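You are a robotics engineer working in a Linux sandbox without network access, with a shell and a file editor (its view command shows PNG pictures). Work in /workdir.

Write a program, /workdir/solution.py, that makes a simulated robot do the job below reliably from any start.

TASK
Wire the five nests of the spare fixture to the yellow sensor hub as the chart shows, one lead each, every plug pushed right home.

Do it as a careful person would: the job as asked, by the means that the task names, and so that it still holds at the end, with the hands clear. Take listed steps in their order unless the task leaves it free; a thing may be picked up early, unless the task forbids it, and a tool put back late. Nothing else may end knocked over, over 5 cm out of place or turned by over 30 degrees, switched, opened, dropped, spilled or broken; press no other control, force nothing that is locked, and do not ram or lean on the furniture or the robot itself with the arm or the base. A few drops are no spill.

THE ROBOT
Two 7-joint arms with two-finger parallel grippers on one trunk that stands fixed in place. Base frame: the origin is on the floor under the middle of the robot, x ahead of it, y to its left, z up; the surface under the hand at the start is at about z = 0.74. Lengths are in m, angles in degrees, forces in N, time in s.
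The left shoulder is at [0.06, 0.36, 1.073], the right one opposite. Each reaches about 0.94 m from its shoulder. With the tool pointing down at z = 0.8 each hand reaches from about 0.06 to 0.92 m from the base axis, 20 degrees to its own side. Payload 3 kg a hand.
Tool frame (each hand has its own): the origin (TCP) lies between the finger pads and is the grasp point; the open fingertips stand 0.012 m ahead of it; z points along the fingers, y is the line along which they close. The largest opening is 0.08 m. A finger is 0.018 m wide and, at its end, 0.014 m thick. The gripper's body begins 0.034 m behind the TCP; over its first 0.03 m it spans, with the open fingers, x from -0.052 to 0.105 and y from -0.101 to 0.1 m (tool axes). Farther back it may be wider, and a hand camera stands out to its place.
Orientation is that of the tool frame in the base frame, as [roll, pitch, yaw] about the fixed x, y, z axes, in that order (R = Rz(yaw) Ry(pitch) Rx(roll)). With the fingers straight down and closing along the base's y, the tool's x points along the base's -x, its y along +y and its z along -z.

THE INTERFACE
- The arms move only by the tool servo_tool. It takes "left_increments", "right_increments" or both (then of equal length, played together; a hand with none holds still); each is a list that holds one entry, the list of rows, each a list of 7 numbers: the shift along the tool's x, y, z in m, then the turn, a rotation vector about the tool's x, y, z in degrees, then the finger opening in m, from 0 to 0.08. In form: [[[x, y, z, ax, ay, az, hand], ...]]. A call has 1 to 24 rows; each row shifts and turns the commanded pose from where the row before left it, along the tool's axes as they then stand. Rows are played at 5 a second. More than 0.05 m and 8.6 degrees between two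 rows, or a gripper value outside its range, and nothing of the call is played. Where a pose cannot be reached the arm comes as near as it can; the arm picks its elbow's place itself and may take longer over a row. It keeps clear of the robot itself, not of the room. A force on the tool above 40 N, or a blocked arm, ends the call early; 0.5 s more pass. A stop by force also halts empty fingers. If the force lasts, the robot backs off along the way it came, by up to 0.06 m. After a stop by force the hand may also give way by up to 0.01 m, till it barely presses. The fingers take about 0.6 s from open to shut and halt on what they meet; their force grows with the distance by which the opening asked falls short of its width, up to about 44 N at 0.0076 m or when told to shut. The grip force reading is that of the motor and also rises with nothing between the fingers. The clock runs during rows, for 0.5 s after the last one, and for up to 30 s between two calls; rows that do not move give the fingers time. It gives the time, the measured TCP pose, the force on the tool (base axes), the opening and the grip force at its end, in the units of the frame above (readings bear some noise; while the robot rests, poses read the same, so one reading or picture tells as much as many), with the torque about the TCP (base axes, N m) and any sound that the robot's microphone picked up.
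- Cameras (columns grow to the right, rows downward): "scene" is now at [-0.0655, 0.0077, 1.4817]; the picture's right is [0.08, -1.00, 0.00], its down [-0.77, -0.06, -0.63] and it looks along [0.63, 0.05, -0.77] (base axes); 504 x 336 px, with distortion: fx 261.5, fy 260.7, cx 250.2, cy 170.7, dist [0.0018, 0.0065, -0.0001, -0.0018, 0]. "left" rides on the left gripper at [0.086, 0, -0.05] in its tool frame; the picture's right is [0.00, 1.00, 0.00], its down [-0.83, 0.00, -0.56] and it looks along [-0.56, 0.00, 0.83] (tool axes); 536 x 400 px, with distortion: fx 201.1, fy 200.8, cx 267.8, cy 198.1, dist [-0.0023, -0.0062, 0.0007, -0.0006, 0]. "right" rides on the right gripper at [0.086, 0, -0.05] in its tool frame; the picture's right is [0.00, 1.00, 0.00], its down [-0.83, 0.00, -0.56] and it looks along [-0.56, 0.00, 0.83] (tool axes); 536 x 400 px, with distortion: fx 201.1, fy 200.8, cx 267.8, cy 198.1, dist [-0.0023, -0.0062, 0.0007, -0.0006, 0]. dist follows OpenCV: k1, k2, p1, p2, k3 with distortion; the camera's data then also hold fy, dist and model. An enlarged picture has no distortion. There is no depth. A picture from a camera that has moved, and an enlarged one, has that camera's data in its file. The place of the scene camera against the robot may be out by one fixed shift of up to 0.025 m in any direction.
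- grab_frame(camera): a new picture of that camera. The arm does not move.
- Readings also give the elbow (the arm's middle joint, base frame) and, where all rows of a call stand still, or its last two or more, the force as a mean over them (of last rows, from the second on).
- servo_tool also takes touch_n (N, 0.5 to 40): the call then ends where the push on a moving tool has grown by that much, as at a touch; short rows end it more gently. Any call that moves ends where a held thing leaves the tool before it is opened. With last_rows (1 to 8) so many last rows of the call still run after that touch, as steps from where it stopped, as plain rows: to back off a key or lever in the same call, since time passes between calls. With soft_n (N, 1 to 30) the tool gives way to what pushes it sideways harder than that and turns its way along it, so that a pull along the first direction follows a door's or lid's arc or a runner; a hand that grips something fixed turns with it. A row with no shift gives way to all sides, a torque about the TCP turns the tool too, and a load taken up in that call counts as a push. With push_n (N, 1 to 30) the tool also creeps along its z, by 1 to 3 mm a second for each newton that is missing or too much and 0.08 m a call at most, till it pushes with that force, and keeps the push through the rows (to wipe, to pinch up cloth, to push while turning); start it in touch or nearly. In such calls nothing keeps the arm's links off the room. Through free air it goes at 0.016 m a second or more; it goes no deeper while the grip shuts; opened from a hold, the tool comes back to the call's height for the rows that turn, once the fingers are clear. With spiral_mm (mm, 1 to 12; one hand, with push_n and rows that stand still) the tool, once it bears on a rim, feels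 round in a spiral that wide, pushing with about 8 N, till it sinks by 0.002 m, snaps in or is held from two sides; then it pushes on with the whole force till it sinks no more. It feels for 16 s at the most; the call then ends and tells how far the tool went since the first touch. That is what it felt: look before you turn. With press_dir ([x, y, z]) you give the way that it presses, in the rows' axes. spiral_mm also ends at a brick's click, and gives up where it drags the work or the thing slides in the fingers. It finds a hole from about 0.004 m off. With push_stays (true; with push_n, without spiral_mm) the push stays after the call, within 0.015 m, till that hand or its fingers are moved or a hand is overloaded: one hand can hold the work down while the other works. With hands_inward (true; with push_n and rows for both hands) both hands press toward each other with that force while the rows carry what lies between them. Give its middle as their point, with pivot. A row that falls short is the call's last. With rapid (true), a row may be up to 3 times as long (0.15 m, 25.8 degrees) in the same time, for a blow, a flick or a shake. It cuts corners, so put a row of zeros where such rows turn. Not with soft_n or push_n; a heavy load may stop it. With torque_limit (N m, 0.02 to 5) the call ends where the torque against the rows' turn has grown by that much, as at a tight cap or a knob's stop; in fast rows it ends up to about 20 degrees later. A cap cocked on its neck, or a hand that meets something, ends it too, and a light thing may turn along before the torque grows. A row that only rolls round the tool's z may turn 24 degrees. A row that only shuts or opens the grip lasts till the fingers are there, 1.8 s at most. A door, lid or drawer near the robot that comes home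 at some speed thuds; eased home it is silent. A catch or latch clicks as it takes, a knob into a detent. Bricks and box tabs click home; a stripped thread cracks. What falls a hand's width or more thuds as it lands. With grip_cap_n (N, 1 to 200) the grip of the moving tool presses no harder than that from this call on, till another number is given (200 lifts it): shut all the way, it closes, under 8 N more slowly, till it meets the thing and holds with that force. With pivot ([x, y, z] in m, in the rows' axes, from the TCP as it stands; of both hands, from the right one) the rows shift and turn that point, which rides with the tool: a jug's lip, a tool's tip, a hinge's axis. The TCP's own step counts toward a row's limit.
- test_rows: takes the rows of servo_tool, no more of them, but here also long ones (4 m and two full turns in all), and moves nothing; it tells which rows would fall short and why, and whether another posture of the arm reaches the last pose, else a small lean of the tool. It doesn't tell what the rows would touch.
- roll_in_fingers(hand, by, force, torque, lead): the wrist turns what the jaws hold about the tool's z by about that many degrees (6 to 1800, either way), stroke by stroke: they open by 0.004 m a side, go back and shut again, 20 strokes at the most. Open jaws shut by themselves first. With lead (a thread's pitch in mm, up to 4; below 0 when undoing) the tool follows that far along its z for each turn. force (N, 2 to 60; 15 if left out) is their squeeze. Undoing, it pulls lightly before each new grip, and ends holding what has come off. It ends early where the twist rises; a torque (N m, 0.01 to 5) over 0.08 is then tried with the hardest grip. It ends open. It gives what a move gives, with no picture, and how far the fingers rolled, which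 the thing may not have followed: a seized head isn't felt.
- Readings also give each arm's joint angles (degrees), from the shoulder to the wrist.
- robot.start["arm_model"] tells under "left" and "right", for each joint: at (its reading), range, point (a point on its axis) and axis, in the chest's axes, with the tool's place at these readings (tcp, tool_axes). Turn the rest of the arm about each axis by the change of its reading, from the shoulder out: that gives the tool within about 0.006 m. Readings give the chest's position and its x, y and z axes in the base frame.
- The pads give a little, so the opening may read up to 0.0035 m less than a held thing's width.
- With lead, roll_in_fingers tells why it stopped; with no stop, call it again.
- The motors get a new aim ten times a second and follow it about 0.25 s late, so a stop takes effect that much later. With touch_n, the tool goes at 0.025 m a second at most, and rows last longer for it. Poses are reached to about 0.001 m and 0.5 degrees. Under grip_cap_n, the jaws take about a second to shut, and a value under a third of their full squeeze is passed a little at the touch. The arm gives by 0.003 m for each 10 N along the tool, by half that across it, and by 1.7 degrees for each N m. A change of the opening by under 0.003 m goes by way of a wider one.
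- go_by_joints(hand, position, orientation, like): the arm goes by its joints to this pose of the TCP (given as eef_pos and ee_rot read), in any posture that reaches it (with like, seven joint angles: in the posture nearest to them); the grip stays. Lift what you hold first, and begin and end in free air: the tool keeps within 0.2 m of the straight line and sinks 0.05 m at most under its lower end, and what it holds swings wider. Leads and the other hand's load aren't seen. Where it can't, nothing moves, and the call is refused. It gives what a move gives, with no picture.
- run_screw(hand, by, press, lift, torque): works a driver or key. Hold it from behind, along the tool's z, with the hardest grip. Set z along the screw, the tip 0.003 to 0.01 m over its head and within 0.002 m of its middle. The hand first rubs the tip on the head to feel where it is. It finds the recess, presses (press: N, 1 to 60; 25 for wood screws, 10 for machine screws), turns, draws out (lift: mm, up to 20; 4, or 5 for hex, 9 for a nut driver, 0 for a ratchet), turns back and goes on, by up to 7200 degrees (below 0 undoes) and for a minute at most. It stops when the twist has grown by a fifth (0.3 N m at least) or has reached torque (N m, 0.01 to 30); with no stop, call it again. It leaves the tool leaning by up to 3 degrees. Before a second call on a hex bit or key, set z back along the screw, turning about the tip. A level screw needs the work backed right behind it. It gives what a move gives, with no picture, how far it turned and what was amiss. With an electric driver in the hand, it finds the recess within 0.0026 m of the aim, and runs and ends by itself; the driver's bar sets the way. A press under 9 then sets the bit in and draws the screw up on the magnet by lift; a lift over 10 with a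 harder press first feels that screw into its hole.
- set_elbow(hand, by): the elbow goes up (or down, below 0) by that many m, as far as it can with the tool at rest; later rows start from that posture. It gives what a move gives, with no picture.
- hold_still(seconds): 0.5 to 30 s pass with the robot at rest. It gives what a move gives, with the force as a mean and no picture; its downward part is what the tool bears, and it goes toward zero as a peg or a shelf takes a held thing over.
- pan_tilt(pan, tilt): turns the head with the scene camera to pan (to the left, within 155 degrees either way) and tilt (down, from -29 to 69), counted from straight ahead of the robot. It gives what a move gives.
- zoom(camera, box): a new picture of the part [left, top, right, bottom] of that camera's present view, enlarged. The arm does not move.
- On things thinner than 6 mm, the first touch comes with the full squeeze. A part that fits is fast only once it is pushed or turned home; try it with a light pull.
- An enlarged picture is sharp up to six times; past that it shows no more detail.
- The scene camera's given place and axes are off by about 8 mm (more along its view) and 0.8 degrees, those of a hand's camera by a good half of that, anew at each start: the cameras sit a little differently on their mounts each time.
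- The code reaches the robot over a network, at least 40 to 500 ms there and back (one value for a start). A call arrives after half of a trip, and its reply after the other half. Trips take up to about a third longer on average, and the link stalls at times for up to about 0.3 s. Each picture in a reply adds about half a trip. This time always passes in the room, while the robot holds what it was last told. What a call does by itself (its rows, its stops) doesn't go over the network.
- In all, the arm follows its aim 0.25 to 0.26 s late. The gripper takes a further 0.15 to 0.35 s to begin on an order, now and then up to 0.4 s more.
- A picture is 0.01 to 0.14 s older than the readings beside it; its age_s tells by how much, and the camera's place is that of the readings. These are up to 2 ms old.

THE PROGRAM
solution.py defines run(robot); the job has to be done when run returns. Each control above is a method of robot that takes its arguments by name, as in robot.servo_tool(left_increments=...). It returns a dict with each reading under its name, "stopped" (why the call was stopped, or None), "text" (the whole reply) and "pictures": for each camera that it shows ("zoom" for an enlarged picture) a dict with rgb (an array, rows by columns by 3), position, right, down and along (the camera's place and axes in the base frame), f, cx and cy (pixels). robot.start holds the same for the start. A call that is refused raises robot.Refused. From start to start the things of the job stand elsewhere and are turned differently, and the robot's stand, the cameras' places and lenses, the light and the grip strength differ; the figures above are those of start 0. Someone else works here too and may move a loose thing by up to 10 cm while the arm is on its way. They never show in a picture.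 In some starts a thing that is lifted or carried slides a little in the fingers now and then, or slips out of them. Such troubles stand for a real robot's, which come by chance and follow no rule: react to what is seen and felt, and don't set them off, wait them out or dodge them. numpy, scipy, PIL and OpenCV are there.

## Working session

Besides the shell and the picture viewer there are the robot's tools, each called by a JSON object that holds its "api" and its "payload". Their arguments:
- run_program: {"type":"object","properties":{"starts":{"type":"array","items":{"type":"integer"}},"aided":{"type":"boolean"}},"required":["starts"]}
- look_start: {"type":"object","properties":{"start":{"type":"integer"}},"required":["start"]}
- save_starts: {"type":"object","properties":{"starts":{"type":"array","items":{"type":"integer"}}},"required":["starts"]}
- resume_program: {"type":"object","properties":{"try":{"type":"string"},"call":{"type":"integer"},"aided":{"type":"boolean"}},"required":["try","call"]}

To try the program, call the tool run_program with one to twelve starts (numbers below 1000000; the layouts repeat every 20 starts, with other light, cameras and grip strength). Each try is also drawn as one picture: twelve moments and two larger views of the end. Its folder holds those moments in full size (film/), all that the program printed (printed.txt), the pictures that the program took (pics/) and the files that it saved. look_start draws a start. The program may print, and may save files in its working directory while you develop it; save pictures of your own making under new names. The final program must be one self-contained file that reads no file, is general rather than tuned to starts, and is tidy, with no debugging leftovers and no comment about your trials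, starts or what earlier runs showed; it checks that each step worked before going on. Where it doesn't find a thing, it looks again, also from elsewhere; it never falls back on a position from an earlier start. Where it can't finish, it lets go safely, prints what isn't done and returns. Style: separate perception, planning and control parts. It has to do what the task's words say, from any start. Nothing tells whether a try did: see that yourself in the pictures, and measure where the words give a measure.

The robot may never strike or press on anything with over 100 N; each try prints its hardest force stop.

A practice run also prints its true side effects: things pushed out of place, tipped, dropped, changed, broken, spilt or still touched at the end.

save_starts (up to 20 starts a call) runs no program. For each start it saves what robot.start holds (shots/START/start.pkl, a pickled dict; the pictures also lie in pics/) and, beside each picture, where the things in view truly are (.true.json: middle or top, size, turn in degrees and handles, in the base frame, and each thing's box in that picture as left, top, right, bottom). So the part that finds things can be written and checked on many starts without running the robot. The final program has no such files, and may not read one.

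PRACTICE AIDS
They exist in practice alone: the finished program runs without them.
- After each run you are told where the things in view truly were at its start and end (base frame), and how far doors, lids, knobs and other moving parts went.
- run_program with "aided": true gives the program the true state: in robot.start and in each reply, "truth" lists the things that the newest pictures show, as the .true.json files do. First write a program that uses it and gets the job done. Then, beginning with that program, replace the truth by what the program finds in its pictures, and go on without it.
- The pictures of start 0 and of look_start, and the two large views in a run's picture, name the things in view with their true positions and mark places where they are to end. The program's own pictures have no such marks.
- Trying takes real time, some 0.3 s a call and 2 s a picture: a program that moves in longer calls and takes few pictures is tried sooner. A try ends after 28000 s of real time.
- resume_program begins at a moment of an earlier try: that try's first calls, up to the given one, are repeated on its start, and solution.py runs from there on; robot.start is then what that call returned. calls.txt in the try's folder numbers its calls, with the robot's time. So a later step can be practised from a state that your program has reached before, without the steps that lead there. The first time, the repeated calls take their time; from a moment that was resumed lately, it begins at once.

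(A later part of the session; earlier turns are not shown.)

{"api": "run_program", "payload": {"starts": [90,91,97,82,81,83,84,88,93,95,98,99], "aided": true}}

```text
start 90: the program ran to its end; ended at 1393 s after 652 calls; force stops 0; side effects: none; picture: runs/024_start90/film.png
truly, at the start (base frame, m): sensor lead middle [0.562, 0.443, 0.743]; sensor plug middle [0.721, 0.447, 0.747], turned -94.0 degrees; sensor plug middle [0.659, 0.415, 0.747], turned -94.0 degrees; sensor lead middle [0.44, 0.362, 0.743]; sensor plug middle [0.599, 0.344, 0.747], turned -102.0 degrees; sensor plug middle [0.533, 0.321, 0.747], turned -102.0 degrees; sensor lead middle [0.522, 0.291, 0.743]; sensor plug middle [0.682, 0.277, 0.747], turned -102.0 degrees; sensor plug middle [0.616, 0.255, 0.747], turned -102.0 degrees; sensor lead middle [0.522, -0.287, 0.743]; sensor plug middle [0.682, -0.294, 0.747], turned -103.0 degrees; sensor plug middle [0.616, -0.316, 0.747], turned -103.0 degrees; sensor lead middle [0.496, -0.383, 0.743]; sensor plug middle [0.656, -0.389, 0.747], turned -97.0 degrees; sensor plug middle [0.591, -0.417, 0.747], turned -97.0 degrees; wiring chart middle [0.849, -0.052, 0.873], turned -95.0 degrees
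truly, at the end (base frame, m): sensor lead middle [0.435, -0.149, 0.863]; sensor plug middle [0.518, -0.226, 0.79], turned 142.0 degrees; sensor plug middle [0.434, -0.03, 0.79], turned -45.0 degrees; sensor lead middle [0.438, 0.023, 0.818]; sensor plug middle [0.518, 0.053, 0.79], turned 144.0 degrees; sensor plug middle [0.433, 0.078, 0.79], turned -46.0 degrees; sensor lead middle [0.42, -0.045, 0.815]; sensor plug middle [0.433, -0.138, 0.79], turned -37.0 degrees; sensor plug middle [0.518, -0.04, 0.79], turned -169.0 degrees; sensor lead middle [0.519, -0.027, 0.849]; sensor plug middle [0.433, 0.024, 0.791], turned -146.0 degrees; sensor plug middle [0.518, -0.133, 0.79], turned 31.0 degrees; sensor lead middle [0.502, 0.006, 0.867]; sensor plug middle [0.518, 0.146, 0.79], turned 33.0 degrees; sensor plug middle [0.434, -0.083, 0.79], turned -124.0 degrees
All five leads are wired.

start 91: the program ran to its end; ended at 1376 s after 679 calls; force stops 0; side effects: none; picture: runs/024_start91/film.png
truly, at the start (base frame, m): sensor lead middle [0.589, 0.374, 0.743]; sensor plug middle [0.745, 0.339, 0.747], turned -108.0 degrees; sensor plug middle [0.677, 0.323, 0.747], turned -108.0 degrees; sensor lead middle [0.492, 0.306, 0.743]; sensor plug middle [0.636, 0.235, 0.747], turned -122.0 degrees; sensor plug middle [0.566, 0.236, 0.747], turned -122.0 degrees; sensor lead middle [0.704, 0.239, 0.743]; sensor plug middle [0.852, 0.177, 0.747], turned -118.0 degrees; sensor plug middle [0.782, 0.174, 0.747], turned -118.0 degrees; sensor lead middle [0.645, -0.419, 0.743]; sensor plug middle [0.805, -0.415, 0.747], turned -94.0 degrees; sensor plug middle [0.742, -0.447, 0.747], turned -94.0 degrees; sensor lead middle [0.49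, -0.596, 0.743]; sensor plug middle [0.617, -0.5, 0.747], turned -58.0 degrees; sensor plug middle [0.585, -0.562, 0.747], turned -58.0 degrees; wiring chart middle [0.921, -0.152, 0.873], turned -83.0 degrees
truly, at the end (base frame, m): sensor lead middle [0.534, -0.252, 0.854]; sensor plug middle [0.618, -0.326, 0.79], turned 148.0 degrees; sensor plug middle [0.533, -0.13, 0.79], turned -56.0 degrees; sensor lead middle [0.6, -0.133, 0.884]; sensor plug middle [0.533, -0.076, 0.79], turned -55.0 degrees; sensor plug middle [0.618, -0.233, 0.79], turned 147.0 degrees; sensor lead middle [0.562, -0.088, 0.816]; sensor plug middle [0.618, -0.047, 0.79], turned 147.0 degrees; sensor plug middle [0.533, -0.022, 0.79], turned -56.0 degrees; sensor lead middle [0.602, -0.229, 0.843]; sensor plug middle [0.618, -0.14, 0.79], turned -146.0 degrees; sensor plug middle [0.533, -0.238, 0.79], turned -167.0 degrees; sensor lead middle [0.54, -0.042, 0.822]; sensor plug middle [0.533, -0.183, 0.79], turned -124.0 degrees; sensor plug middle [0.618, 0.046, 0.79], turned 33.0 degrees
All five leads are wired.

start 97: the program ran to its end; ended at 1369 s after 654 calls; force stops 0; side effects: none; picture: runs/024_start97/film.png
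truly, at the start (base frame, m): sensor lead middle [0.669, 0.425, 0.743]; sensor plug middle [0.823, 0.38, 0.747], turned -112.0 degrees; sensor plug middle [0.753, 0.369, 0.747], turned -112.0 degrees; sensor lead middle [0.61, 0.318, 0.743]; sensor plug middle [0.769, 0.305, 0.747], turned -100.0 degrees; sensor plug middle [0.704, 0.28, 0.747], turned -100.0 degrees; sensor lead middle [0.517, 0.089, 0.743]; sensor plug middle [0.637, 0.195, 0.747], turned -54.0 degrees; sensor plug middle [0.61, 0.13, 0.747], turned -54.0 degrees; sensor lead middle [0.585, -0.373, 0.745]; sensor plug middle [0.745, -0.331, 0.747], turned -79.0 degrees; sensor plug middle [0.679, -0.389, 0.748], turned -82.0 degrees; sensor lead middle [0.643, -0.416, 0.743]; sensor plug middle [0.798, -0.391, 0.747], turned -86.0 degrees; sensor plug middle [0.745, -0.428, 0.747], turned -87.0 degrees
truly, at the end (base frame, m): sensor lead middle [0.586, -0.202, 0.855]; sensor plug middle [0.669, -0.276, 0.79], turned 147.0 degrees; sensor plug middle [0.584, -0.079, 0.79], turned -55.0 degrees; sensor lead middle [0.576, 0.004, 0.823]; sensor plug middle [0.582, -0.134, 0.79], turned -38.0 degrees; sensor plug middle [0.668, 0.096, 0.79], turned -168.0 degrees; sensor lead middle [0.677, -0.155, 0.828]; sensor plug middle [0.583, -0.188, 0.79], turned -47.0 degrees; sensor plug middle [0.669, -0.091, 0.79], turned 12.0 degrees; sensor lead middle [0.672, -0.086, 0.877]; sensor plug middle [0.583, -0.026, 0.79], turned -147.0 degrees; sensor plug middle [0.668, -0.183, 0.79], turned 11.0 degrees; sensor lead middle [0.681, 0.037, 0.812]; sensor plug middle [0.583, 0.028, 0.79], turned -146.0 degrees; sensor plug middle [0.668, 0.003, 0.79], turned -169.0 degrees
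All five leads are wired.

start 82: the program ran to its end; ended at 1720 s after 865 calls; force stops 0; side effects: none; picture: runs/024_start82/film.png
truly, at the start (base frame, m): sensor lead middle [0.71, 0.384, 0.743]; sensor plug middle [0.866, 0.415, 0.747], turned -81.0 degrees; sensor plug middle [0.812, 0.37, 0.747], turned -81.0 degrees; sensor lead middle [0.503, 0.33, 0.743]; sensor plug middle [0.662, 0.347, 0.747], turned -89.0 degrees; sensor plug middle [0.602, 0.31, 0.747], turned -89.0 degrees; sensor lead middle [0.664, 0.337, 0.748]; sensor plug middle [0.811, 0.293, 0.747], turned -104.0 degrees; sensor plug middle [0.744, 0.272, 0.747], turned -104.0 degrees; sensor lead middle [0.701, -0.253, 0.743]; sensor plug middle [0.842, -0.184, 0.747], turned -74.0 degrees; sensor plug middle [0.794, -0.234, 0.747], turned -74.0 degrees; sensor lead middle [0.604, -0.237, 0.747]; sensor plug middle [0.753, -0.289, 0.747], turned -113.0 degrees; sensor plug middle [0.684, -0.299, 0.747], turned -113.0 degrees
truly, at the end (base frame, m): sensor lead middle [0.608, -0.075, 0.843]; sensor plug middle [0.534, 0.019, 0.79], turned -39.0 degrees; sensor plug middle [0.618, -0.176, 0.79], turned 169.0 degrees; sensor lead middle [0.638, 0.087, 0.812]; sensor plug middle [0.533, 0.128, 0.79], turned -20.0 degrees; sensor plug middle [0.618, 0.103, 0.79], turned -35.0 degrees; sensor lead middle [0.625, -0.092, 0.819]; sensor plug middle [0.618, 0.01, 0.79], turned 144.0 degrees; sensor plug middle [0.533, -0.088, 0.79], turned -33.0 degrees; sensor lead middle [0.534, 0.063, 0.841]; sensor plug middle [0.532, -0.033, 0.79], turned -79.0 degrees; sensor plug middle [0.618, 0.196, 0.79], turned -123.0 degrees; sensor lead middle [0.524, -0.013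, 0.803]; sensor plug middle [0.618, -0.083, 0.79], turned -13.0 degrees; sensor plug middle [0.533, 0.075, 0.79], turned -135.0 degrees
nest 1 to hub D: the caught plug does not lie well in the fingers
nest 1 to hub D: the caught plug does not lie well in the fingers
nest 1 to hub D: the caught plug does not lie well in the fingers
All five leads are wired.

start 81: the program ran to its end; ended at 1373 s after 669 calls; force stops 0; side effects: none; picture: runs/024_start81/film.png
truly, at the start (base frame, m): sensor lead middle [0.566, 0.489, 0.743]; sensor plug middle [0.718, 0.439, 0.747], turned -114.0 degrees; sensor plug middle [0.648, 0.43, 0.747], turned -114.0 degrees; sensor lead middle [0.569, 0.302, 0.743]; sensor plug middle [0.712, 0.374, 0.747], turned -74.0 degrees; sensor plug middle [0.669, 0.318, 0.747], turned -68.0 degrees; sensor lead middle [0.567, 0.325, 0.745]; sensor plug middle [0.716, 0.264, 0.747], turned -106.0 degrees; sensor plug middle [0.637, 0.254, 0.748], turned -123.0 degrees; sensor lead middle [0.609, -0.326, 0.743]; sensor plug middle [0.756, -0.265, 0.747], turned -73.0 degrees; sensor plug middle [0.71, -0.317, 0.747], turned -73.0 degrees; sensor lead middle [0.618, -0.373, 0.744]; sensor plug middle [0.773, -0.374, 0.747], turned -119.0 degrees; sensor plug middle [0.703, -0.377, 0.748], turned -119.0 degrees
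truly, at the end (base frame, m): sensor lead middle [0.562, 0.01, 0.864]; sensor plug middle [0.568, 0.146, 0.79], turned 168.0 degrees; sensor plug middle [0.483, -0.084, 0.79], turned -35.0 degrees; sensor lead middle [0.477, 0.02, 0.809]; sensor plug middle [0.568, 0.053, 0.79], turned 142.0 degrees; sensor plug middle [0.483, 0.079, 0.79], turned -48.0 degrees; sensor lead middle [0.558, -0.109, 0.857]; sensor plug middle [0.483, -0.03, 0.79], turned -57.0 degrees; sensor plug middle [0.568, -0.226, 0.79], turned 144.0 degrees; sensor lead middle [0.51, -0.023, 0.815]; sensor plug middle [0.483, -0.138, 0.79], turned -123.0 degrees; sensor plug middle [0.568, -0.04, 0.79], turned 33.0 degrees; sensor lead middle [0.488, -0.076, 0.825]; sensor plug middle [0.568, -0.133, 0.791], turned -33.0 degrees; sensor plug middle [0.483, 0.024, 0.79], turned -133.0 degrees
All five leads are wired.

start 83: the program ran to its end; ended at 1333 s after 670 calls; force stops 0; side effects: none; picture: runs/024_start83/film.png
truly, at the start (base frame, m): sensor lead middle [0.711, 0.405, 0.743]; sensor plug middle [0.871, 0.408, 0.747], turned -94.0 degrees; sensor plug middle [0.808, 0.377, 0.747], turned -94.0 degrees; sensor lead middle [0.553, 0.386, 0.743]; sensor plug middle [0.706, 0.341, 0.747], turned -111.0 degrees; sensor plug middle [0.637, 0.33, 0.747], turned -111.0 degrees; sensor lead middle [0.602, 0.266, 0.743]; sensor plug middle [0.761, 0.288, 0.747], turned -88.0 degrees; sensor plug middle [0.702, 0.249, 0.747], turned -88.0 degrees; sensor lead middle [0.707, -0.324, 0.743]; sensor plug middle [0.845, -0.244, 0.747], turned -65.0 degrees; sensor plug middle [0.806, -0.302, 0.747], turned -65.0 degrees; sensor lead middle [0.559, -0.378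, 0.743]; sensor plug middle [0.703, -0.448, 0.747], turned -121.0 degrees; sensor plug middle [0.633, -0.448, 0.747], turned -121.0 degrees; wiring chart middle [0.981, 0.048, 0.873], turned -89.0 degrees
truly, at the end (base frame, m): sensor lead middle [0.528, 0.052, 0.825]; sensor plug middle [0.532, -0.084, 0.79], turned -54.0 degrees; sensor plug middle [0.618, 0.146, 0.79], turned -158.0 degrees; sensor lead middle [0.52, -0.044, 0.812]; sensor plug middle [0.533, -0.138, 0.79], turned -57.0 degrees; sensor plug middle [0.618, -0.04, 0.79], turned -149.0 degrees; sensor lead middle [0.61, -0.028, 0.855]; sensor plug middle [0.533, 0.024, 0.79], turned -55.0 degrees; sensor plug middle [0.618, -0.133, 0.79], turned 148.0 degrees; sensor lead middle [0.622, 0.109, 0.824]; sensor plug middle [0.533, 0.078, 0.79], turned -167.0 degrees; sensor plug middle [0.618, 0.053, 0.79], turned 36.0 degrees; sensor lead middle [0.615, -0.107, 0.868]; sensor plug middle [0.533, -0.03, 0.79], turned -143.0 degrees; sensor plug middle [0.619, -0.225, 0.79], turned 14.0 degrees
All five leads are wired.

start 84: the program ran to its end; ended at 1561 s after 675 calls; force stops 0; side effects: none; picture: runs/024_start84/film.png
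truly, at the start (base frame, m): sensor lead middle [0.593, 0.394, 0.745]; sensor plug middle [0.756, 0.384, 0.747], turned -98.0 degrees; sensor plug middle [0.682, 0.358, 0.747], turned -97.0 degrees; sensor lead middle [0.623, 0.327, 0.745]; sensor plug middle [0.777, 0.287, 0.747], turned -104.0 degrees; sensor plug middle [0.709, 0.275, 0.747], turned -108.0 degrees; sensor lead middle [0.573, 0.271, 0.743]; sensor plug middle [0.709, 0.186, 0.747], turned -128.0 degrees; sensor plug middle [0.64, 0.195, 0.747], turned -128.0 degrees; sensor lead middle [0.653, -0.281, 0.777]; sensor plug middle [0.779, -0.278, 0.747], turned -75.0 degrees; sensor plug middle [0.724, -0.329, 0.747], turned -75.0 degrees; sensor lead middle [0.478, -0.408, 0.743]; sensor plug middle [0.632, -0.452, 0.747], turned -111.0 degrees; sensor plug middle [0.563, -0.464, 0.747], turned -111.0 degrees; wiring chart middle [0.927, 0.013, 0.873], turned -109.0 degrees
truly, at the end (base frame, m): sensor lead middle [0.558, -0.162, 0.867]; sensor plug middle [0.483, -0.08, 0.79], turned -33.0 degrees; sensor plug middle [0.569, -0.276, 0.79], turned 146.0 degrees; sensor lead middle [0.552, -0.036, 0.883]; sensor plug middle [0.568, 0.096, 0.79], turned 168.0 degrees; sensor plug middle [0.483, -0.133, 0.79], turned -32.0 degrees; sensor lead middle [0.469, -0.126, 0.802]; sensor plug middle [0.568, -0.09, 0.79], turned 32.0 degrees; sensor plug middle [0.483, -0.188, 0.79], turned 125.0 degrees; sensor lead middle [0.542, -0.105, 0.875]; sensor plug middle [0.568, -0.183, 0.79], turned 33.0 degrees; sensor plug middle [0.483, -0.027, 0.79], turned -123.0 degrees; sensor lead middle [0.471, -0.023, 0.813]; sensor plug middle [0.568, 0.003, 0.79], turned 12.0 degrees; sensor plug middle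 [0.483, 0.028, 0.79], turned -128.0 degrees
nest 1 to hub D: the lead has slipped out
All five leads are wired.

start 88: the program ran to its end; ended at 1336 s after 659 calls; force stops 1, the hardest at 40 N; side effects: none; picture: runs/024_start88/film.png
truly, at the start (base frame, m): sensor lead middle [0.436, 0.404, 0.745]; sensor plug middle [0.595, 0.421, 0.747], turned -90.0 degrees; sensor plug middle [0.535, 0.384, 0.747], turned -88.0 degrees; sensor lead middle [0.597, 0.403, 0.746]; sensor plug middle [0.746, 0.438, 0.747], turned -73.0 degrees; sensor plug middle [0.699, 0.386, 0.747], turned -73.0 degrees; sensor lead middle [0.497, 0.357, 0.743]; sensor plug middle [0.653, 0.323, 0.747], turned -108.0 degrees; sensor plug middle [0.585, 0.307, 0.747], turned -108.0 degrees; sensor lead middle [0.596, -0.187, 0.766]; sensor plug middle [0.715, -0.283, 0.747], turned -129.0 degrees; sensor plug middle [0.646, -0.273, 0.747], turned -129.0 degrees; sensor lead middle [0.428, -0.324, 0.743]; sensor plug middle [0.588, -0.325, 0.747], turned -96.0 degrees; sensor plug middle [0.525, -0.355, 0.747], turned -96.0 degrees
truly, at the end (base frame, m): sensor lead middle [0.485, -0.103, 0.854]; sensor plug middle [0.568, -0.176, 0.79], turned 145.0 degrees; sensor plug middle [0.483, 0.02, 0.79], turned -55.0 degrees; sensor lead middle [0.474, 0.099, 0.816]; sensor plug middle [0.482, -0.034, 0.79], turned -47.0 degrees; sensor plug middle [0.568, 0.196, 0.79], turned -165.0 degrees; sensor lead middle [0.511, 0.068, 0.806]; sensor plug middle [0.568, 0.103, 0.79], turned 145.0 degrees; sensor plug middle [0.483, 0.128, 0.79], turned -54.0 degrees; sensor lead middle [0.518, 0.016, 0.819]; sensor plug middle [0.483, -0.088, 0.79], turned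 -125.0 degrees; sensor plug middle [0.568, 0.01, 0.79], turned 97.0 degrees; sensor lead middle [0.483, 0.002, 0.814]; sensor plug middle [0.568, -0.083, 0.79], turned 11.0 degrees; sensor plug middle [0.484, 0.075, 0.79], turned -143.0 degrees
All five leads are wired.

start 93: the program ran to its end; ended at 1569 s after 819 calls; force stops 0; side effects: none; picture: runs/024_start93/film.png
truly, at the start (base frame, m): sensor lead middle [0.665, 0.337, 0.743]; sensor plug middle [0.815, 0.392, 0.747], turned -76.0 degrees; sensor plug middle [0.766, 0.342, 0.747], turned -76.0 degrees; sensor lead middle [0.541, 0.299, 0.744]; sensor plug middle [0.701, 0.297, 0.748], turned -94.0 degrees; sensor plug middle [0.638, 0.268, 0.747], turned -96.0 degrees; sensor lead middle [0.701, 0.197, 0.743]; sensor plug middle [0.84, 0.261, 0.747], turned -60.0 degrees; sensor plug middle [0.807, 0.199, 0.747], turned -60.0 degrees; sensor lead middle [0.546, -0.312, 0.743]; sensor plug middle [0.703, -0.345, 0.747], turned -113.0 degrees; sensor plug middle [0.633, -0.354, 0.747], turned -113.0 degrees; sensor lead middle [0.641, -0.5, 0.743]; sensor plug middle [0.783, -0.427, 0.747], turned -68.0 degrees; sensor plug middle [0.741, -0.483, 0.747], turned -68.0 degrees
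truly, at the end (base frame, m): sensor lead middle [0.61, -0.041, 0.87]; sensor plug middle [0.618, 0.096, 0.79], turned -178.0 degrees; sensor plug middle [0.533, -0.134, 0.79], turned -57.0 degrees; sensor lead middle [0.522, -0.128, 0.82]; sensor plug middle [0.618, -0.183, 0.79], turned 143.0 degrees; sensor plug middle [0.533, -0.026, 0.79], turned -46.0 degrees; sensor lead middle [0.57, -0.026, 0.803]; sensor plug middle [0.618, 0.003, 0.79], turned 144.0 degrees; sensor plug middle [0.533, 0.028, 0.79], turned 9.0 degrees; sensor lead middle [0.609, -0.158, 0.869]; sensor plug middle [0.534, -0.08, 0.79], turned -147.0 degrees; sensor plug middle [0.618, -0.276, 0.79], turned 37.0 degrees; sensor lead middle [0.636, -0.15, 0.808]; sensor plug middle [0.534, -0.188, 0.791], turned 169.0 degrees; sensor plug middle [0.619, -0.09, 0.79], turned -125.0 degrees
nest 2 to hub A: the caught plug does not lie well in the fingers
nest 2 to hub A: the caught plug does not lie well in the fingers
nest 2 to hub A: the plug has shifted in the fingers
nest 2 to hub A: a move ended early: stopped in row 8 (left hand): the held thing left the tool; the commanded pose is now the measured one
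nest 5 to hub C: a move ended early: stopped in row 17 (right hand): the held thing left the tool; the commanded pose is now the measured one
All five leads are wired.

start 95: the program ran to its end; ended at 1566 s after 681 calls; force stops 1, the hardest at 40 N; side effects: none; picture: runs/024_start95/film.png
truly, at the start (base frame, m): sensor lead middle [0.404, 0.314, 0.743]; sensor plug middle [0.564, 0.322, 0.747], turned -93.0 degrees; sensor plug middle [0.502, 0.288, 0.747], turned -93.0 degrees; sensor lead middle [0.446, 0.268, 0.743]; sensor plug middle [0.607, 0.275, 0.747], turned -101.0 degrees; sensor plug middle [0.541, 0.25, 0.747], turned -101.0 degrees; sensor lead middle [0.542, 0.149, 0.743]; sensor plug middle [0.692, 0.203, 0.747], turned -73.0 degrees; sensor plug middle [0.645, 0.151, 0.747], turned -73.0 degrees; sensor lead middle [0.467, -0.45, 0.743]; sensor plug middle [0.619, -0.402, 0.747], turned -78.0 degrees; sensor plug middle [0.568, -0.45, 0.747], turned -78.0 degrees; sensor lead middle [0.451, -0.601, 0.743]; sensor plug middle [0.583, -0.511, 0.747], turned -61.0 degrees; sensor plug middle [0.548, -0.572, 0.747], turned -61.0 degrees; wiring chart middle [0.836, -0.045, 0.873], turned -93.0 degrees
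truly, at the end (base frame, m): sensor lead middle [0.424, -0.047, 0.827]; sensor plug middle [0.432, -0.184, 0.79], turned -52.0 degrees; sensor plug middle [0.518, 0.046, 0.79], turned -165.0 degrees; sensor lead middle [0.514, -0.133, 0.842]; sensor plug middle [0.433, -0.076, 0.791], turned -57.0 degrees; sensor plug middle [0.518, -0.233, 0.79], turned 146.0 degrees; sensor lead middle [0.508, -0.208, 0.853]; sensor plug middle [0.433, -0.13, 0.79], turned -57.0 degrees; sensor plug middle [0.518, -0.326, 0.79], turned 146.0 degrees; sensor lead middle [0.49, -0.248, 0.843]; sensor plug middle [0.518, -0.14, 0.79], turned 22.0 degrees; sensor plug middle [0.433, -0.238, 0.79], turned -117.0 degrees; sensor lead middle [0.428, -0.07, 0.82]; sensor plug middle [0.518, -0.047, 0.79], turned 12.0 degrees; sensor plug middle [0.433, -0.021, 0.79], turned -144.0 degrees
All five leads are wired.

start 98: the program ran to its end; ended at 1466 s after 719 calls; force stops 0; side effects: none; picture: runs/024_start98/film.png
truly, at the start (base frame, m): sensor lead middle [0.629, 0.427, 0.743]; sensor plug middle [0.789, 0.441, 0.747], turned -90.0 degrees; sensor plug middle [0.728, 0.405, 0.747], turned -90.0 degrees; sensor lead middle [0.412, 0.387, 0.743]; sensor plug middle [0.566, 0.344, 0.747], turned -111.0 degrees; sensor plug middle [0.497, 0.332, 0.748], turned -110.0 degrees; sensor lead middle [0.42, 0.347, 0.744]; sensor plug middle [0.557, 0.26, 0.747], turned -126.0 degrees; sensor plug middle [0.482, 0.27, 0.747], turned -128.0 degrees; sensor lead middle [0.445, -0.354, 0.743]; sensor plug middle [0.598, -0.307, 0.747], turned -79.0 degrees; sensor plug middle [0.546, -0.355, 0.747], turned -79.0 degrees; sensor lead middle [0.402,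 -0.429, 0.743]; sensor plug middle [0.562, -0.416, 0.747], turned -91.0 degrees; sensor plug middle [0.501, -0.452, 0.747], turned -91.0 degrees
truly, at the end (base frame, m): sensor lead middle [0.484, -0.153, 0.852]; sensor plug middle [0.568, -0.226, 0.79], turned 141.0 degrees; sensor plug middle [0.483, -0.03, 0.79], turned -54.0 degrees; sensor lead middle [0.49, 0.023, 0.832]; sensor plug middle [0.568, 0.146, 0.79], turned 12.0 degrees; sensor plug middle [0.483, -0.085, 0.79], turned 128.0 degrees; sensor lead middle [0.55, -0.122, 0.805]; sensor plug middle [0.568, -0.04, 0.79], turned 77.0 degrees; sensor plug middle [0.483, -0.138, 0.79], turned 128.0 degrees; sensor lead middle [0.581, 0.103, 0.818]; sensor plug middle [0.483, 0.078, 0.79], turned -145.0 degrees; sensor plug middle [0.568, 0.053, 0.79], turned 12.0 degrees; sensor lead middle [0.486, -0.05, 0.818]; sensor plug middle [0.568, -0.133, 0.79], turned 11.0 degrees; sensor plug middle [0.483, 0.024, 0.79], turned -146.0 degrees
nest 3 to hub E: from close by, no plug is seen to hang still
nest 1 to hub D: a move ended early: stopped in row 15 (left hand): the held thing left the tool; the commanded pose is now the measured one
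All five leads are wired.

start 99: the program ran to its end; ended at 1428 s after 646 calls; force stops 0; side effects: none; picture: runs/024_start99/film.png
truly, at the start (base frame, m): sensor lead middle [0.518, 0.499, 0.745]; sensor plug middle [0.679, 0.508, 0.747], turned -91.0 degrees; sensor plug middle [0.614, 0.472, 0.747], turned -95.0 degrees; sensor lead middle [0.564, 0.444, 0.743]; sensor plug middle [0.717, 0.399, 0.747], turned -112.0 degrees; sensor plug middle [0.647, 0.386, 0.747], turned -112.0 degrees; sensor lead middle [0.581, 0.306, 0.743]; sensor plug middle [0.74, 0.296, 0.747], turned -99.0 degrees; sensor plug middle [0.675, 0.27, 0.747], turned -99.0 degrees; sensor lead middle [0.618, -0.233, 0.743]; sensor plug middle [0.776, -0.262, 0.747], turned -115.0 degrees; sensor plug middle [0.706, -0.269, 0.747], turned -115.0 degrees; sensor lead middle [0.668, -0.372, 0.743]; sensor plug middle [0.823, -0.335, 0.747], turned -82.0 degrees; sensor plug middle [0.769, -0.379, 0.747], turned -82.0 degrees; wiring chart middle [0.946, 0.126, 0.873], turned -101.0 degrees
truly, at the end (base frame, m): sensor lead middle [0.533, -0.103, 0.856]; sensor plug middle [0.618, -0.176, 0.79], turned 145.0 degrees; sensor plug middle [0.533, 0.02, 0.79], turned -53.0 degrees; sensor lead middle [0.526, -0.028, 0.816]; sensor plug middle [0.618, -0.083, 0.79], turned 144.0 degrees; sensor plug middle [0.533, 0.075, 0.79], turned -40.0 degrees; sensor lead middle [0.611, 0.059, 0.861]; sensor plug middle [0.618, 0.196, 0.79], turned 166.0 degrees; sensor plug middle [0.533, -0.034, 0.79], turned -35.0 degrees; sensor lead middle [0.583, 0.149, 0.812]; sensor plug middle [0.618, 0.103, 0.79], turned 154.0 degrees; sensor plug middle [0.533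, 0.128, 0.79], turned -133.0 degrees; sensor lead middle [0.559, 0.024, 0.82]; sensor plug middle [0.533, -0.088, 0.79], turned -123.0 degrees; sensor plug middle [0.618, 0.01, 0.79], turned 32.0 degrees
All five leads are wired.
```

```bash
cd /workdir; ls runs/024_start82 | head -20; grep -n "PRINT\|REFUSED\|force on the tool\|40" runs/024_start{82,93,98,84}/log.txt | grep "PRINT\|REFUSED" | cut -c1-170; grep -B2 "above 40\|force limit\|over 40\|40 N" runs/024_start{88,95}/log.txt | cut -c1-220; grep -c go_by_joints runs/024_*/log.txt; grep -c "out of reach" runs/024_*/log.txt
```

```text
bench.pkl
cal.pkl
calls.txt
film
film.png
log.txt
p
pics
printed.txt
solution.py
runs/024_start82/log.txt:334:PRINT nest 1 to hub D: the caught plug does not lie well in the fingers
runs/024_start82/log.txt:349:PRINT nest 1 to hub D: the caught plug does not lie well in the fingers
runs/024_start82/log.txt:365:PRINT nest 1 to hub D: the caught plug does not lie well in the fingers
runs/024_start82/log.txt:631:PRINT All five leads are wired.
runs/024_start93/log.txt:158:PRINT nest 2 to hub A: the caught plug does not lie well in the fingers
runs/024_start93/log.txt:175:PRINT nest 2 to hub A: the caught plug does not lie well in the fingers
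runs/024_start93/log.txt:219:PRINT nest 2 to hub A: the plug has shifted in the fingers
runs/024_start93/log.txt:236:PRINT nest 2 to hub A: a move ended early: stopped in row 8 (left hand): the held thing left the tool; the commanded pose is now the measured
runs/024_start93/log.txt:515:PRINT nest 5 to hub C: a move ended early: stopped in row 17 (right hand): the held thing left the tool; the commanded pose is now the measur
runs/024_start93/log.txt:598:PRINT All five leads are wired.
runs/024_start98/log.txt:63:PRINT nest 3 to hub E: from close by, no plug is seen to hang still
runs/024_start98/log.txt:356:PRINT nest 1 to hub D: a move ended early: stopped in row 15 (left hand): the held thing left the tool; the commanded pose is now the measure
runs/024_start98/log.txt:522:PRINT All five leads are wired.
runs/024_start84/log.txt:301:PRINT nest 1 to hub D: the lead has slipped out
runs/024_start84/log.txt:498:PRINT All five leads are wired.
runs/024_start88/log.txt-#535 t1098.8 pick/take_plug/close_on_table/glide {'touch_n': 3} L13 [528,384,754] F[0,0,0] g28.7 J[5,27,-6,140,12,13,-188]
runs/024_start88/log.txt-#536 t1101.1 pick/take_plug/close_on_table/glide {'touch_n': 3} L17 [528,383,752] F[0,0,2] g28.7 J[5,27,-6,140,12,12,-188]
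runs/024_start88/log.txt:   TEXT stopped in row 9 (left hand): the force on the tool passed its limit at 40 N (the readings are from after the stop); the commanded pose is now the measured one
--
runs/024_start95/log.txt-#430 t994.9 pick/take_plug/close_on_table/glide {'touch_n': 3} L13 [493,288,757] F[0,0,0] g27.7 J[21,24,-8,145,18,10,-186]
runs/024_start95/log.txt-#431 t997.9 pick/take_plug/close_on_table/glide {'touch_n': 3} L17 [492,288,752] F[0,0,0] g27.7 J[20,25,-7,145,18,10,-186]
runs/024_start95/log.txt:   TEXT stopped in row 11 (left hand): the force on the tool passed its limit at 40 N (the readings are from after the stop); the commanded pose is now the measured one
runs/024_start81/log.txt:9
runs/024_start82/log.txt:11
runs/024_start83/log.txt:8
runs/024_start84/log.txt:10
runs/024_start88/log.txt:10
runs/024_start90/log.txt:9
runs/024_start91/log.txt:8
runs/024_start93/log.txt:11
runs/024_start95/log.txt:9
runs/024_start97/log.txt:9
runs/024_start98/log.txt:9
runs/024_start99/log.txt:9
runs/024_start81/log.txt:0
runs/024_start82/log.txt:0
runs/024_start83/log.txt:0
runs/024_start84/log.txt:1
runs/024_start88/log.txt:0
runs/024_start90/log.txt:0
runs/024_start91/log.txt:0
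runs/024_start93/log.txt:1
runs/024_start95/log.txt:1
runs/024_start97/log.txt:0
runs/024_start98/log.txt:0
runs/024_start99/log.txt:0
```

View /workdir/runs/024_start82/film.png

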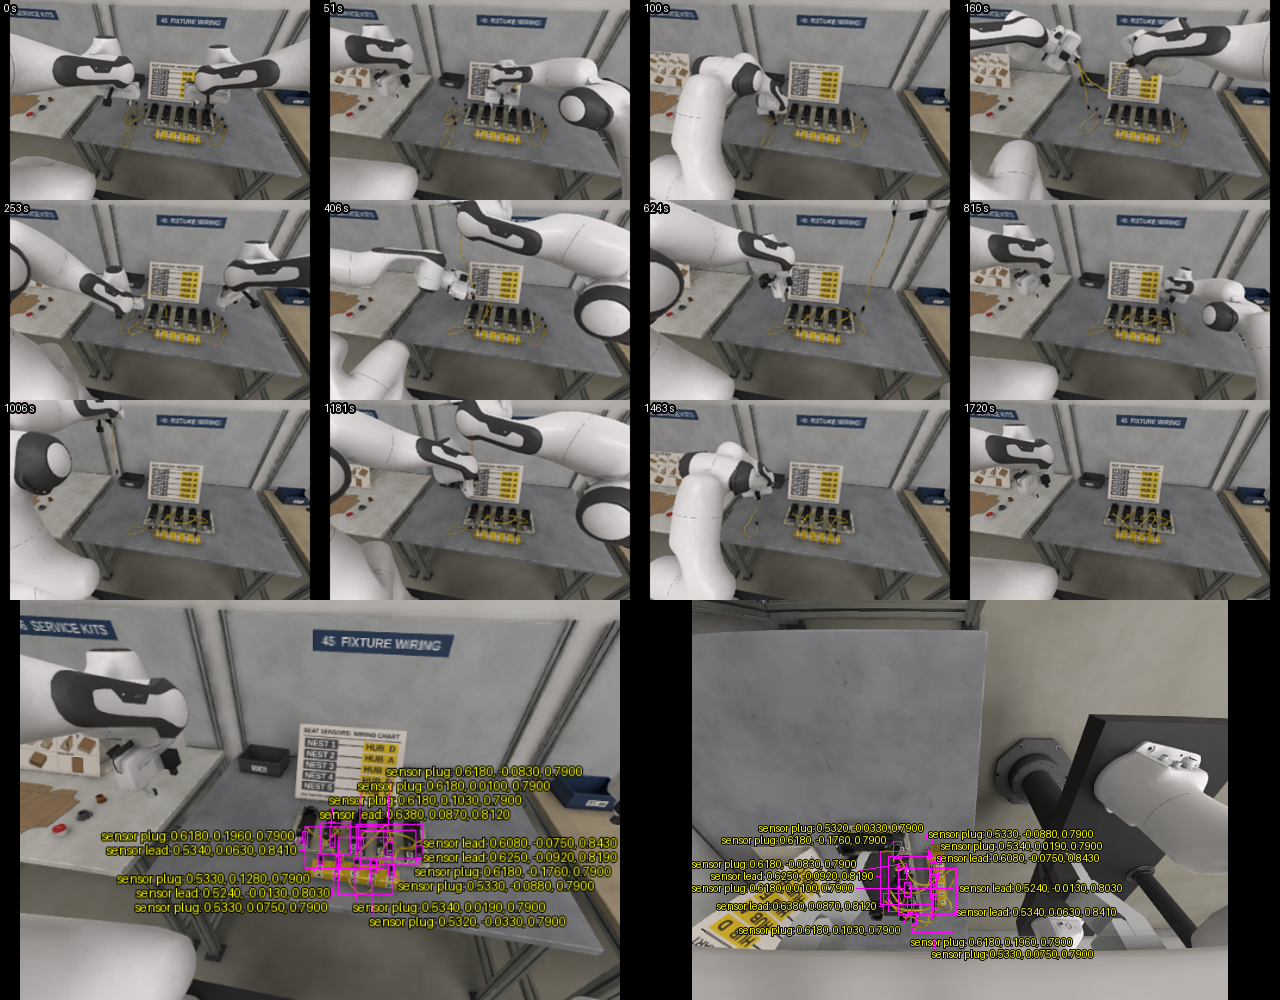

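```bash
cd /workdir && sed -n 312,400p runs/024_start82/log.txt | cut -c1-165 | grep -v "^#.*steady" | sed "s/'//g"
```

```text
 HANG 0432 [613.2, -220.0, 987.6] err[0.2, 0.0, 0.6] ax[0.01, 0.02] 
 HANG 0434 [613.2, -220.0, 987.6] err[0.2, -0.0, 0.6] ax[0.01, 0.02] 
#435 t881.0 catch/glide  L9 [591,-224,999] F[0,1,0] g79.9 J[39,34,9,90,0,24,-35]
#436 t883.6 catch/glide  L8 [613,-218,999] F[0,1,0] g32.2 J[38,37,9,87,1,26,-37]
#437 t885.2 catch/grip  L3 [613,-218,999] F[1,0,0] g14.0 J[38,37,9,87,1,26,-37]
 HELD 0439 left [6.6, 0.4, 11.5] slant 28.9 tilt 12 true [7.0, 0.6, 11.1] tilt 13
#441 t892.5 hand_over/glide  L21 [581,-99,1211] F[0,0,-2] g13.9 J[-3,5,46,110,28,22,-136] R21 [581,-358,1209] F[0,0,0] g13.4 J[65,-46,-62,129,0,46,-152]
#442 t897.5 hand_over/glide  L22 [607,-260,1440] F[0,0,-1] g13.9 J[27,34,36,52,-30,28,-168] R22 [530,-205,1078] F[-1,0,1] g13.4 J[83,-48,-75,145,43,33,-110]
#443 t898.9 hand_over/grip  R3 [530,-205,1078] F[0,-1,0] g26.4 J[83,-48,-75,145,43,33,-110]
#445 t902.9 hand_over/grip  R3 [530,-205,1078] F[0,0,0] g80.2 J[83,-48,-75,145,43,33,-110]
#447 t906.8 catch/sight_plug/glide  R11 [528,-330,1105] F[0,1,0] g80.2 J[60,-22,-62,126,12,71,-82]
 HANG 0449 [528.9, -214.7, 1057.8] err[1.0, 8.3, -1.2] ax[0.16, 0.05] exp[529.9, -205.8, 1055.5] 
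#450 t910.1 catch/glide  R4 [538,-287,1084] F[0,0,0] g80.2 J[65,-17,-62,127,16,65,-83]
 HANG 0452 [527.5, -222.6, 1058.2] err[0.6, 0.2, 0.3] ax[0.15, -0.17] 
 HANG 0454 [527.8, -222.6, 1058.2] err[1.0, 0.2, 0.2] ax[0.15, -0.17] 
 HANG 0456 [528.6, -222.0, 1058.2] err[0.7, -0.2, 0.2] ax[0.16, -0.17] 
#457 t916.8 catch/glide  R9 [548,-226,1068] F[0,1,-1] g80.2 J[69,-8,-59,124,18,65,-79]
#458 t919.4 catch/glide  R8 [526,-222,1067] F[0,0,0] g32.1 J[67,-14,-55,129,13,62,-74]
#459 t921.2 catch/grip  R3 [526,-222,1067] F[1,1,0] g0.1 J[67,-14,-55,129,13,62,-74]
 HELD 0461 right None true [-9.2, 19.3, 18.2] tilt 9
#462 t924.5 catch/grip  R3 [526,-222,1067] F[0,0,0] g79.7 J[67,-14,-55,129,13,62,-74]
#463 t927.1 catch/glide  R10 [537,-295,1083] F[-1,0,0] g79.7 J[64,-15,-60,125,10,68,-78]
PRINT nest 1 to hub D: the caught plug does not lie well in the fingers
#465 t930.7 catch/park/glide  R10 [449,-500,1100] F[0,-1,0] g79.7 J[36,-38,-48,138,-29,72,-85]
#466 t932.7 catch/park go_by_joints{hand: right} R0 [450,-500,1100] F[0,0,0] g79.7 J[-7,-25,-11,139,-5,65,-105]
#468 t936.2 catch/sight_plug/glide  R9 [528,-327,1198] F[-1,0,0] g79.7 J[3,-11,-10,114,27,88,-90]
 HANG 0470 [523.3, -232.0, 1059.0] err[3.5, -1.2, 0.0] ax[0.18, -0.15] exp[529.9, -205.8, 1145.5] 
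#471 t940.3 catch/glide  R8 [534,-306,1086] F[0,0,0] g79.7 J[4,-7,-8,126,30,73,-96]
 HANG 0473 [523.0, -219.6, 1058.2] err[-2.9, 0.3, 0.2] ax[0.14, -0.11] 
 HANG 0475 [525.6, -222.5, 1058.3] err[-3.3, -0.6, 0.3] ax[0.15, -0.16] 
 HANG 0477 [522.4, -224.4, 1058.5] err[-1.5, -0.6, 0.5] ax[0.14, -0.17] 
#478 t947.5 catch/glide  R11 [544,-227,1066] F[0,0,0] g79.7 J[9,-4,-1,125,25,66,-84]
#479 t950.5 catch/glide  R8 [522,-223,1065] F[1,0,0] g31.5 J[9,-8,-1,129,26,65,-83]
#480 t952.0 catch/grip  R3 [522,-223,1065] F[1,0,-1] g0.0 J[9,-8,-1,129,26,65,-83]
 HELD 0482 right None true [-16.8, 8.5, 14.8] tilt 13
#483 t955.3 catch/grip  R3 [522,-223,1065] F[0,-1,-1] g80.2 J[9,-8,-1,129,26,65,-83]
#484 t958.0 catch/glide  R10 [533,-294,1082] F[0,0,0] g80.2 J[6,-7,-6,126,23,71,-89]
PRINT nest 1 to hub D: the caught plug does not lie well in the fingers
#486 t961.7 catch/park/glide  R10 [450,-500,1099] F[1,0,-1] g80.2 J[-5,-25,-13,139,-6,65,-104]
#487 t964.1 catch/sight_plug/glide  R9 [461,-358,1086] F[0,0,0] g80.2 J[4,-19,-15,137,24,75,-98]
 HANG 0489 [537.5, -205.7, 1057.3] err[0.7, 8.2, -0.7] ax[0.17, -0.12] exp[529.9, -205.8, 1055.5] 
#490 t968.3 catch/glide  R8 [547,-279,1084] F[0,1,0] g80.2 J[9,-5,-10,124,31,71,-93]
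 HANG 0492 [531.3, -223.3, 1057.5] err[5.5, 2.5, -0.4] ax[0.16, -0.18] 
 HANG 0494 [531.6, -221.4, 1057.6] err[4.8, 1.4, -0.4] ax[0.16, -0.17] 
 HANG 0496 [536.9, -219.6, 1057.6] err[1.0, 0.2, -0.4] ax[0.17, -0.17] 
 HANG 0498 [535.0, -219.6, 1057.6] err[3.2, 0.2, -0.3] ax[0.17, -0.16] 
 HANG 0500 [535.1, -220.3, 1057.6] err[1.3, -0.4, -0.3] ax[0.17, -0.17] 
#501 t977.8 catch/glide  R8 [556,-223,1063] F[0,1,0] g80.2 J[13,-2,-5,123,26,66,-83]
#502 t980.6 catch/glide  R8 [535,-218,1063] F[-1,0,0] g31.7 J[13,-5,-5,127,26,65,-83]
#503 t982.2 catch/grip  R3 [535,-218,1063] F[0,0,1] g0.1 J[13,-5,-5,127,26,65,-83]
 HELD 0505 right [19.6, -0.4, 5.8] slant -4.3 tilt 28 true [-28.2, 20.4, 13.3] tilt 16
#506 t985.5 catch/grip  R3 [535,-219,1063] F[0,-1,0] g79.8 J[13,-5,-5,127,26,65,-83]
#507 t988.0 catch/glide  R10 [543,-293,1079] F[0,0,0] g79.8 J[9,-6,-9,124,22,71,-89]
PRINT nest 1 to hub D: the caught plug does not lie well in the fingers
#509 t991.7 lay_down/park/glide  R10 [450,-501,1100] F[0,0,1] g79.8 J[-2,-25,-16,139,-7,65,-103]
#510 t996.5 lay_down/glide  L21 [660,-24,1408] F[-1,0,-1] g13.9 J[0,4,33,88,5,30,-124]
#511 t1001.3 lay_down/glide  L21 [712,213,1375] F[1,1,0] g13.9 J[-10,-3,21,96,13,38,-72]
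#512 t1006.1 lay_down/glide  L21 [764,450,1343] F[0,0,0] g13.9 J[-18,5,10,89,7,40,-11]
#513 t1011.1 lay_down/glide  L22 [691,451,1098] F[0,0,0] g13.9 J[-17,4,9,116,4,36,-12]
#514 t1016.0 lay_down/glide  L22 [618,452,853] F[0,0,0] g13.9 J[-17,22,8,124,-5,33,-6]
#515 t1018.4 lay_down/put_down/glide  L9 [518,452,853] F[0,1,-1] g13.9 J[-19,10,7,143,-4,25,-8]
#516 t1023.0 lay_down/put_down/glide {touch_n: 2.5} L20 [518,452,805] F[-1,0,0] g13.9 J[-18,18,5,142,-6,19,-6]
#517 t1026.2 lay_down/put_down/glide {touch_n: 2.5} L20 [518,453,777] F[-1,2,1] g13.9 J[-17,22,4,141,-8,15,-5]
   TEXT stopped in row 13 (left hand): touch
#519 t1028.8 lay_down/put_down/grip  L3 [518,452,777] F[0,0,0] g29.7 J[-17,22,4,141,-7,15,-5]
#521 t1033.2 lay_down/put_down/glide  L11 [469,453,792] F[0,0,0] g29.7 J[-19,15,5,151,-7,13,-7]
#522 t1035.7 lay_down/put_down/park/rise/glide  L10 [467,454,1029] F[0,1,0] g29.7 J[-19,-19,6,146,2,53,-15]
#523 t1040.7 lay_down/put_down/park/glide  L22 [449,501,1100] F[0,0,0] g79.8 J[-8,-25,-10,139,-4,65,-105]
#525 t1042.8 pick/park/glide  L2 [450,500,1100] F[0,0,0] g79.8 J[-8,-25,-10,139,-4,64,-106] R2 [450,-500,1100] F[0,0,0] g79.8 J[-2,-25,-16,139,-7,65,-103]
 LYING 0527 3 of 3 [[550, 445] h-74 err[2.6, 0.7, -1.0], [583, 195] h-52 err[5.5, -0.1, -0.1], [596, 200] h1 err[18.6, 5.0, -0.0]]
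 LYING 0527 3 of 0 [[719, -145] h64 err[101.0, -61.7, -43.0], [702, -169] h-138 err[82.8, -87.6, -43.0], [708, -142] h106 err[88.7, -58.8, -43.0]]
#528 t1050.2 pick/take_plug/glide  L24 [499,476,1062] F[0,0,0] g79.8 J[-19,-15,4,137,1,57,-8]
#529 t1055.5 pick/take_plug/glide  L24 [547,452,1023] F[0,-1,1] g79.8 J[-25,-5,14,132,1,52,93]
#530 t1057.7 pick/take_plug/glide  L8 [549,453,852] F[0,0,0] g79.8 J[-26,14,15,138,-8,28,100]
 LYING 0532 1 of 1 [[547, 445] h-75 err[-0.4, 0.9, -1.2]]
#533 t1060.6 pick/take_plug/close_on_table/glide  L2 [545,452,813] F[1,0,-1] g28.3 J[-25,20,13,138,-11,22,102]
#534 t1062.0 pick/take_plug/close_on_table/glide  L4 [544,452,774] F[0,0,0] g28.3 J[-22,26,10,136,-13,18,104]
#536 t1066.2 pick/take_plug/close_on_table/glide {touch_n: 3} L13 [547,453,756] F[0,0,1] g28.3 J[-20,29,7,135,-12,16,103]
#537 t1069.0 pick/take_plug/close_on_table/glide {touch_n: 3} L17 [547,452,752] F[0,-1,0] g28.3 J[-18,29,5,135,-10,15,101]
   TEXT stopped in row 11 (left hand): touch
#540 t1072.1 pick/take_plug/close_on_table/glide  L2 [547,452,753] F[0,0,0] g28.3 J[-18,29,5,135,-10,15,101]
#541 t1073.7 pick/take_plug/close_on_table/grip  L3 [547,452,753] F[0,0,1] g13.5 J[-18,29,5,135,-10,15,101]
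#543 t1079.8 pick/lift/glide {touch_n: 5} L11 [547,452,852] F[0,-1,0] g13.5 J[-20,13,9,138,-4,27,97]
#544 t1089.9 pick/lift/glide {touch_n: 5} L22 [546,453,1066] F[0,0,-1] g13.5 J[-20,-14,8,138,6,43,89]
#545 t1100.0 pick/lift/glide {touch_n: 5} L22 [547,454,1280] F[0,1,0] g13.5 J[-21,-25,7,121,10,59,87]
#547 t1102.1 hold_up/park/glide  R2 [450,-500,1100] F[1,0,0] g79.8 J[-2,-25,-16,139,-7,65,-103]
#548 t1106.8 hold_up/glide  L21 [562,389,1320] F[1,0,0] g13.5 J[-1,-25,-5,118,16,59,9]
#549 t1111.6 hold_up/glide  L21 [577,325,1360] F[0,0,-2] g13.5 J[19,-26,-17,116,21,53,-68]
#550 t1116.4 hold_up/glide  L21 [592,261,1401] F[0,0,0] g13.5 J[43,-28,-30,115,23,42,-147]
```

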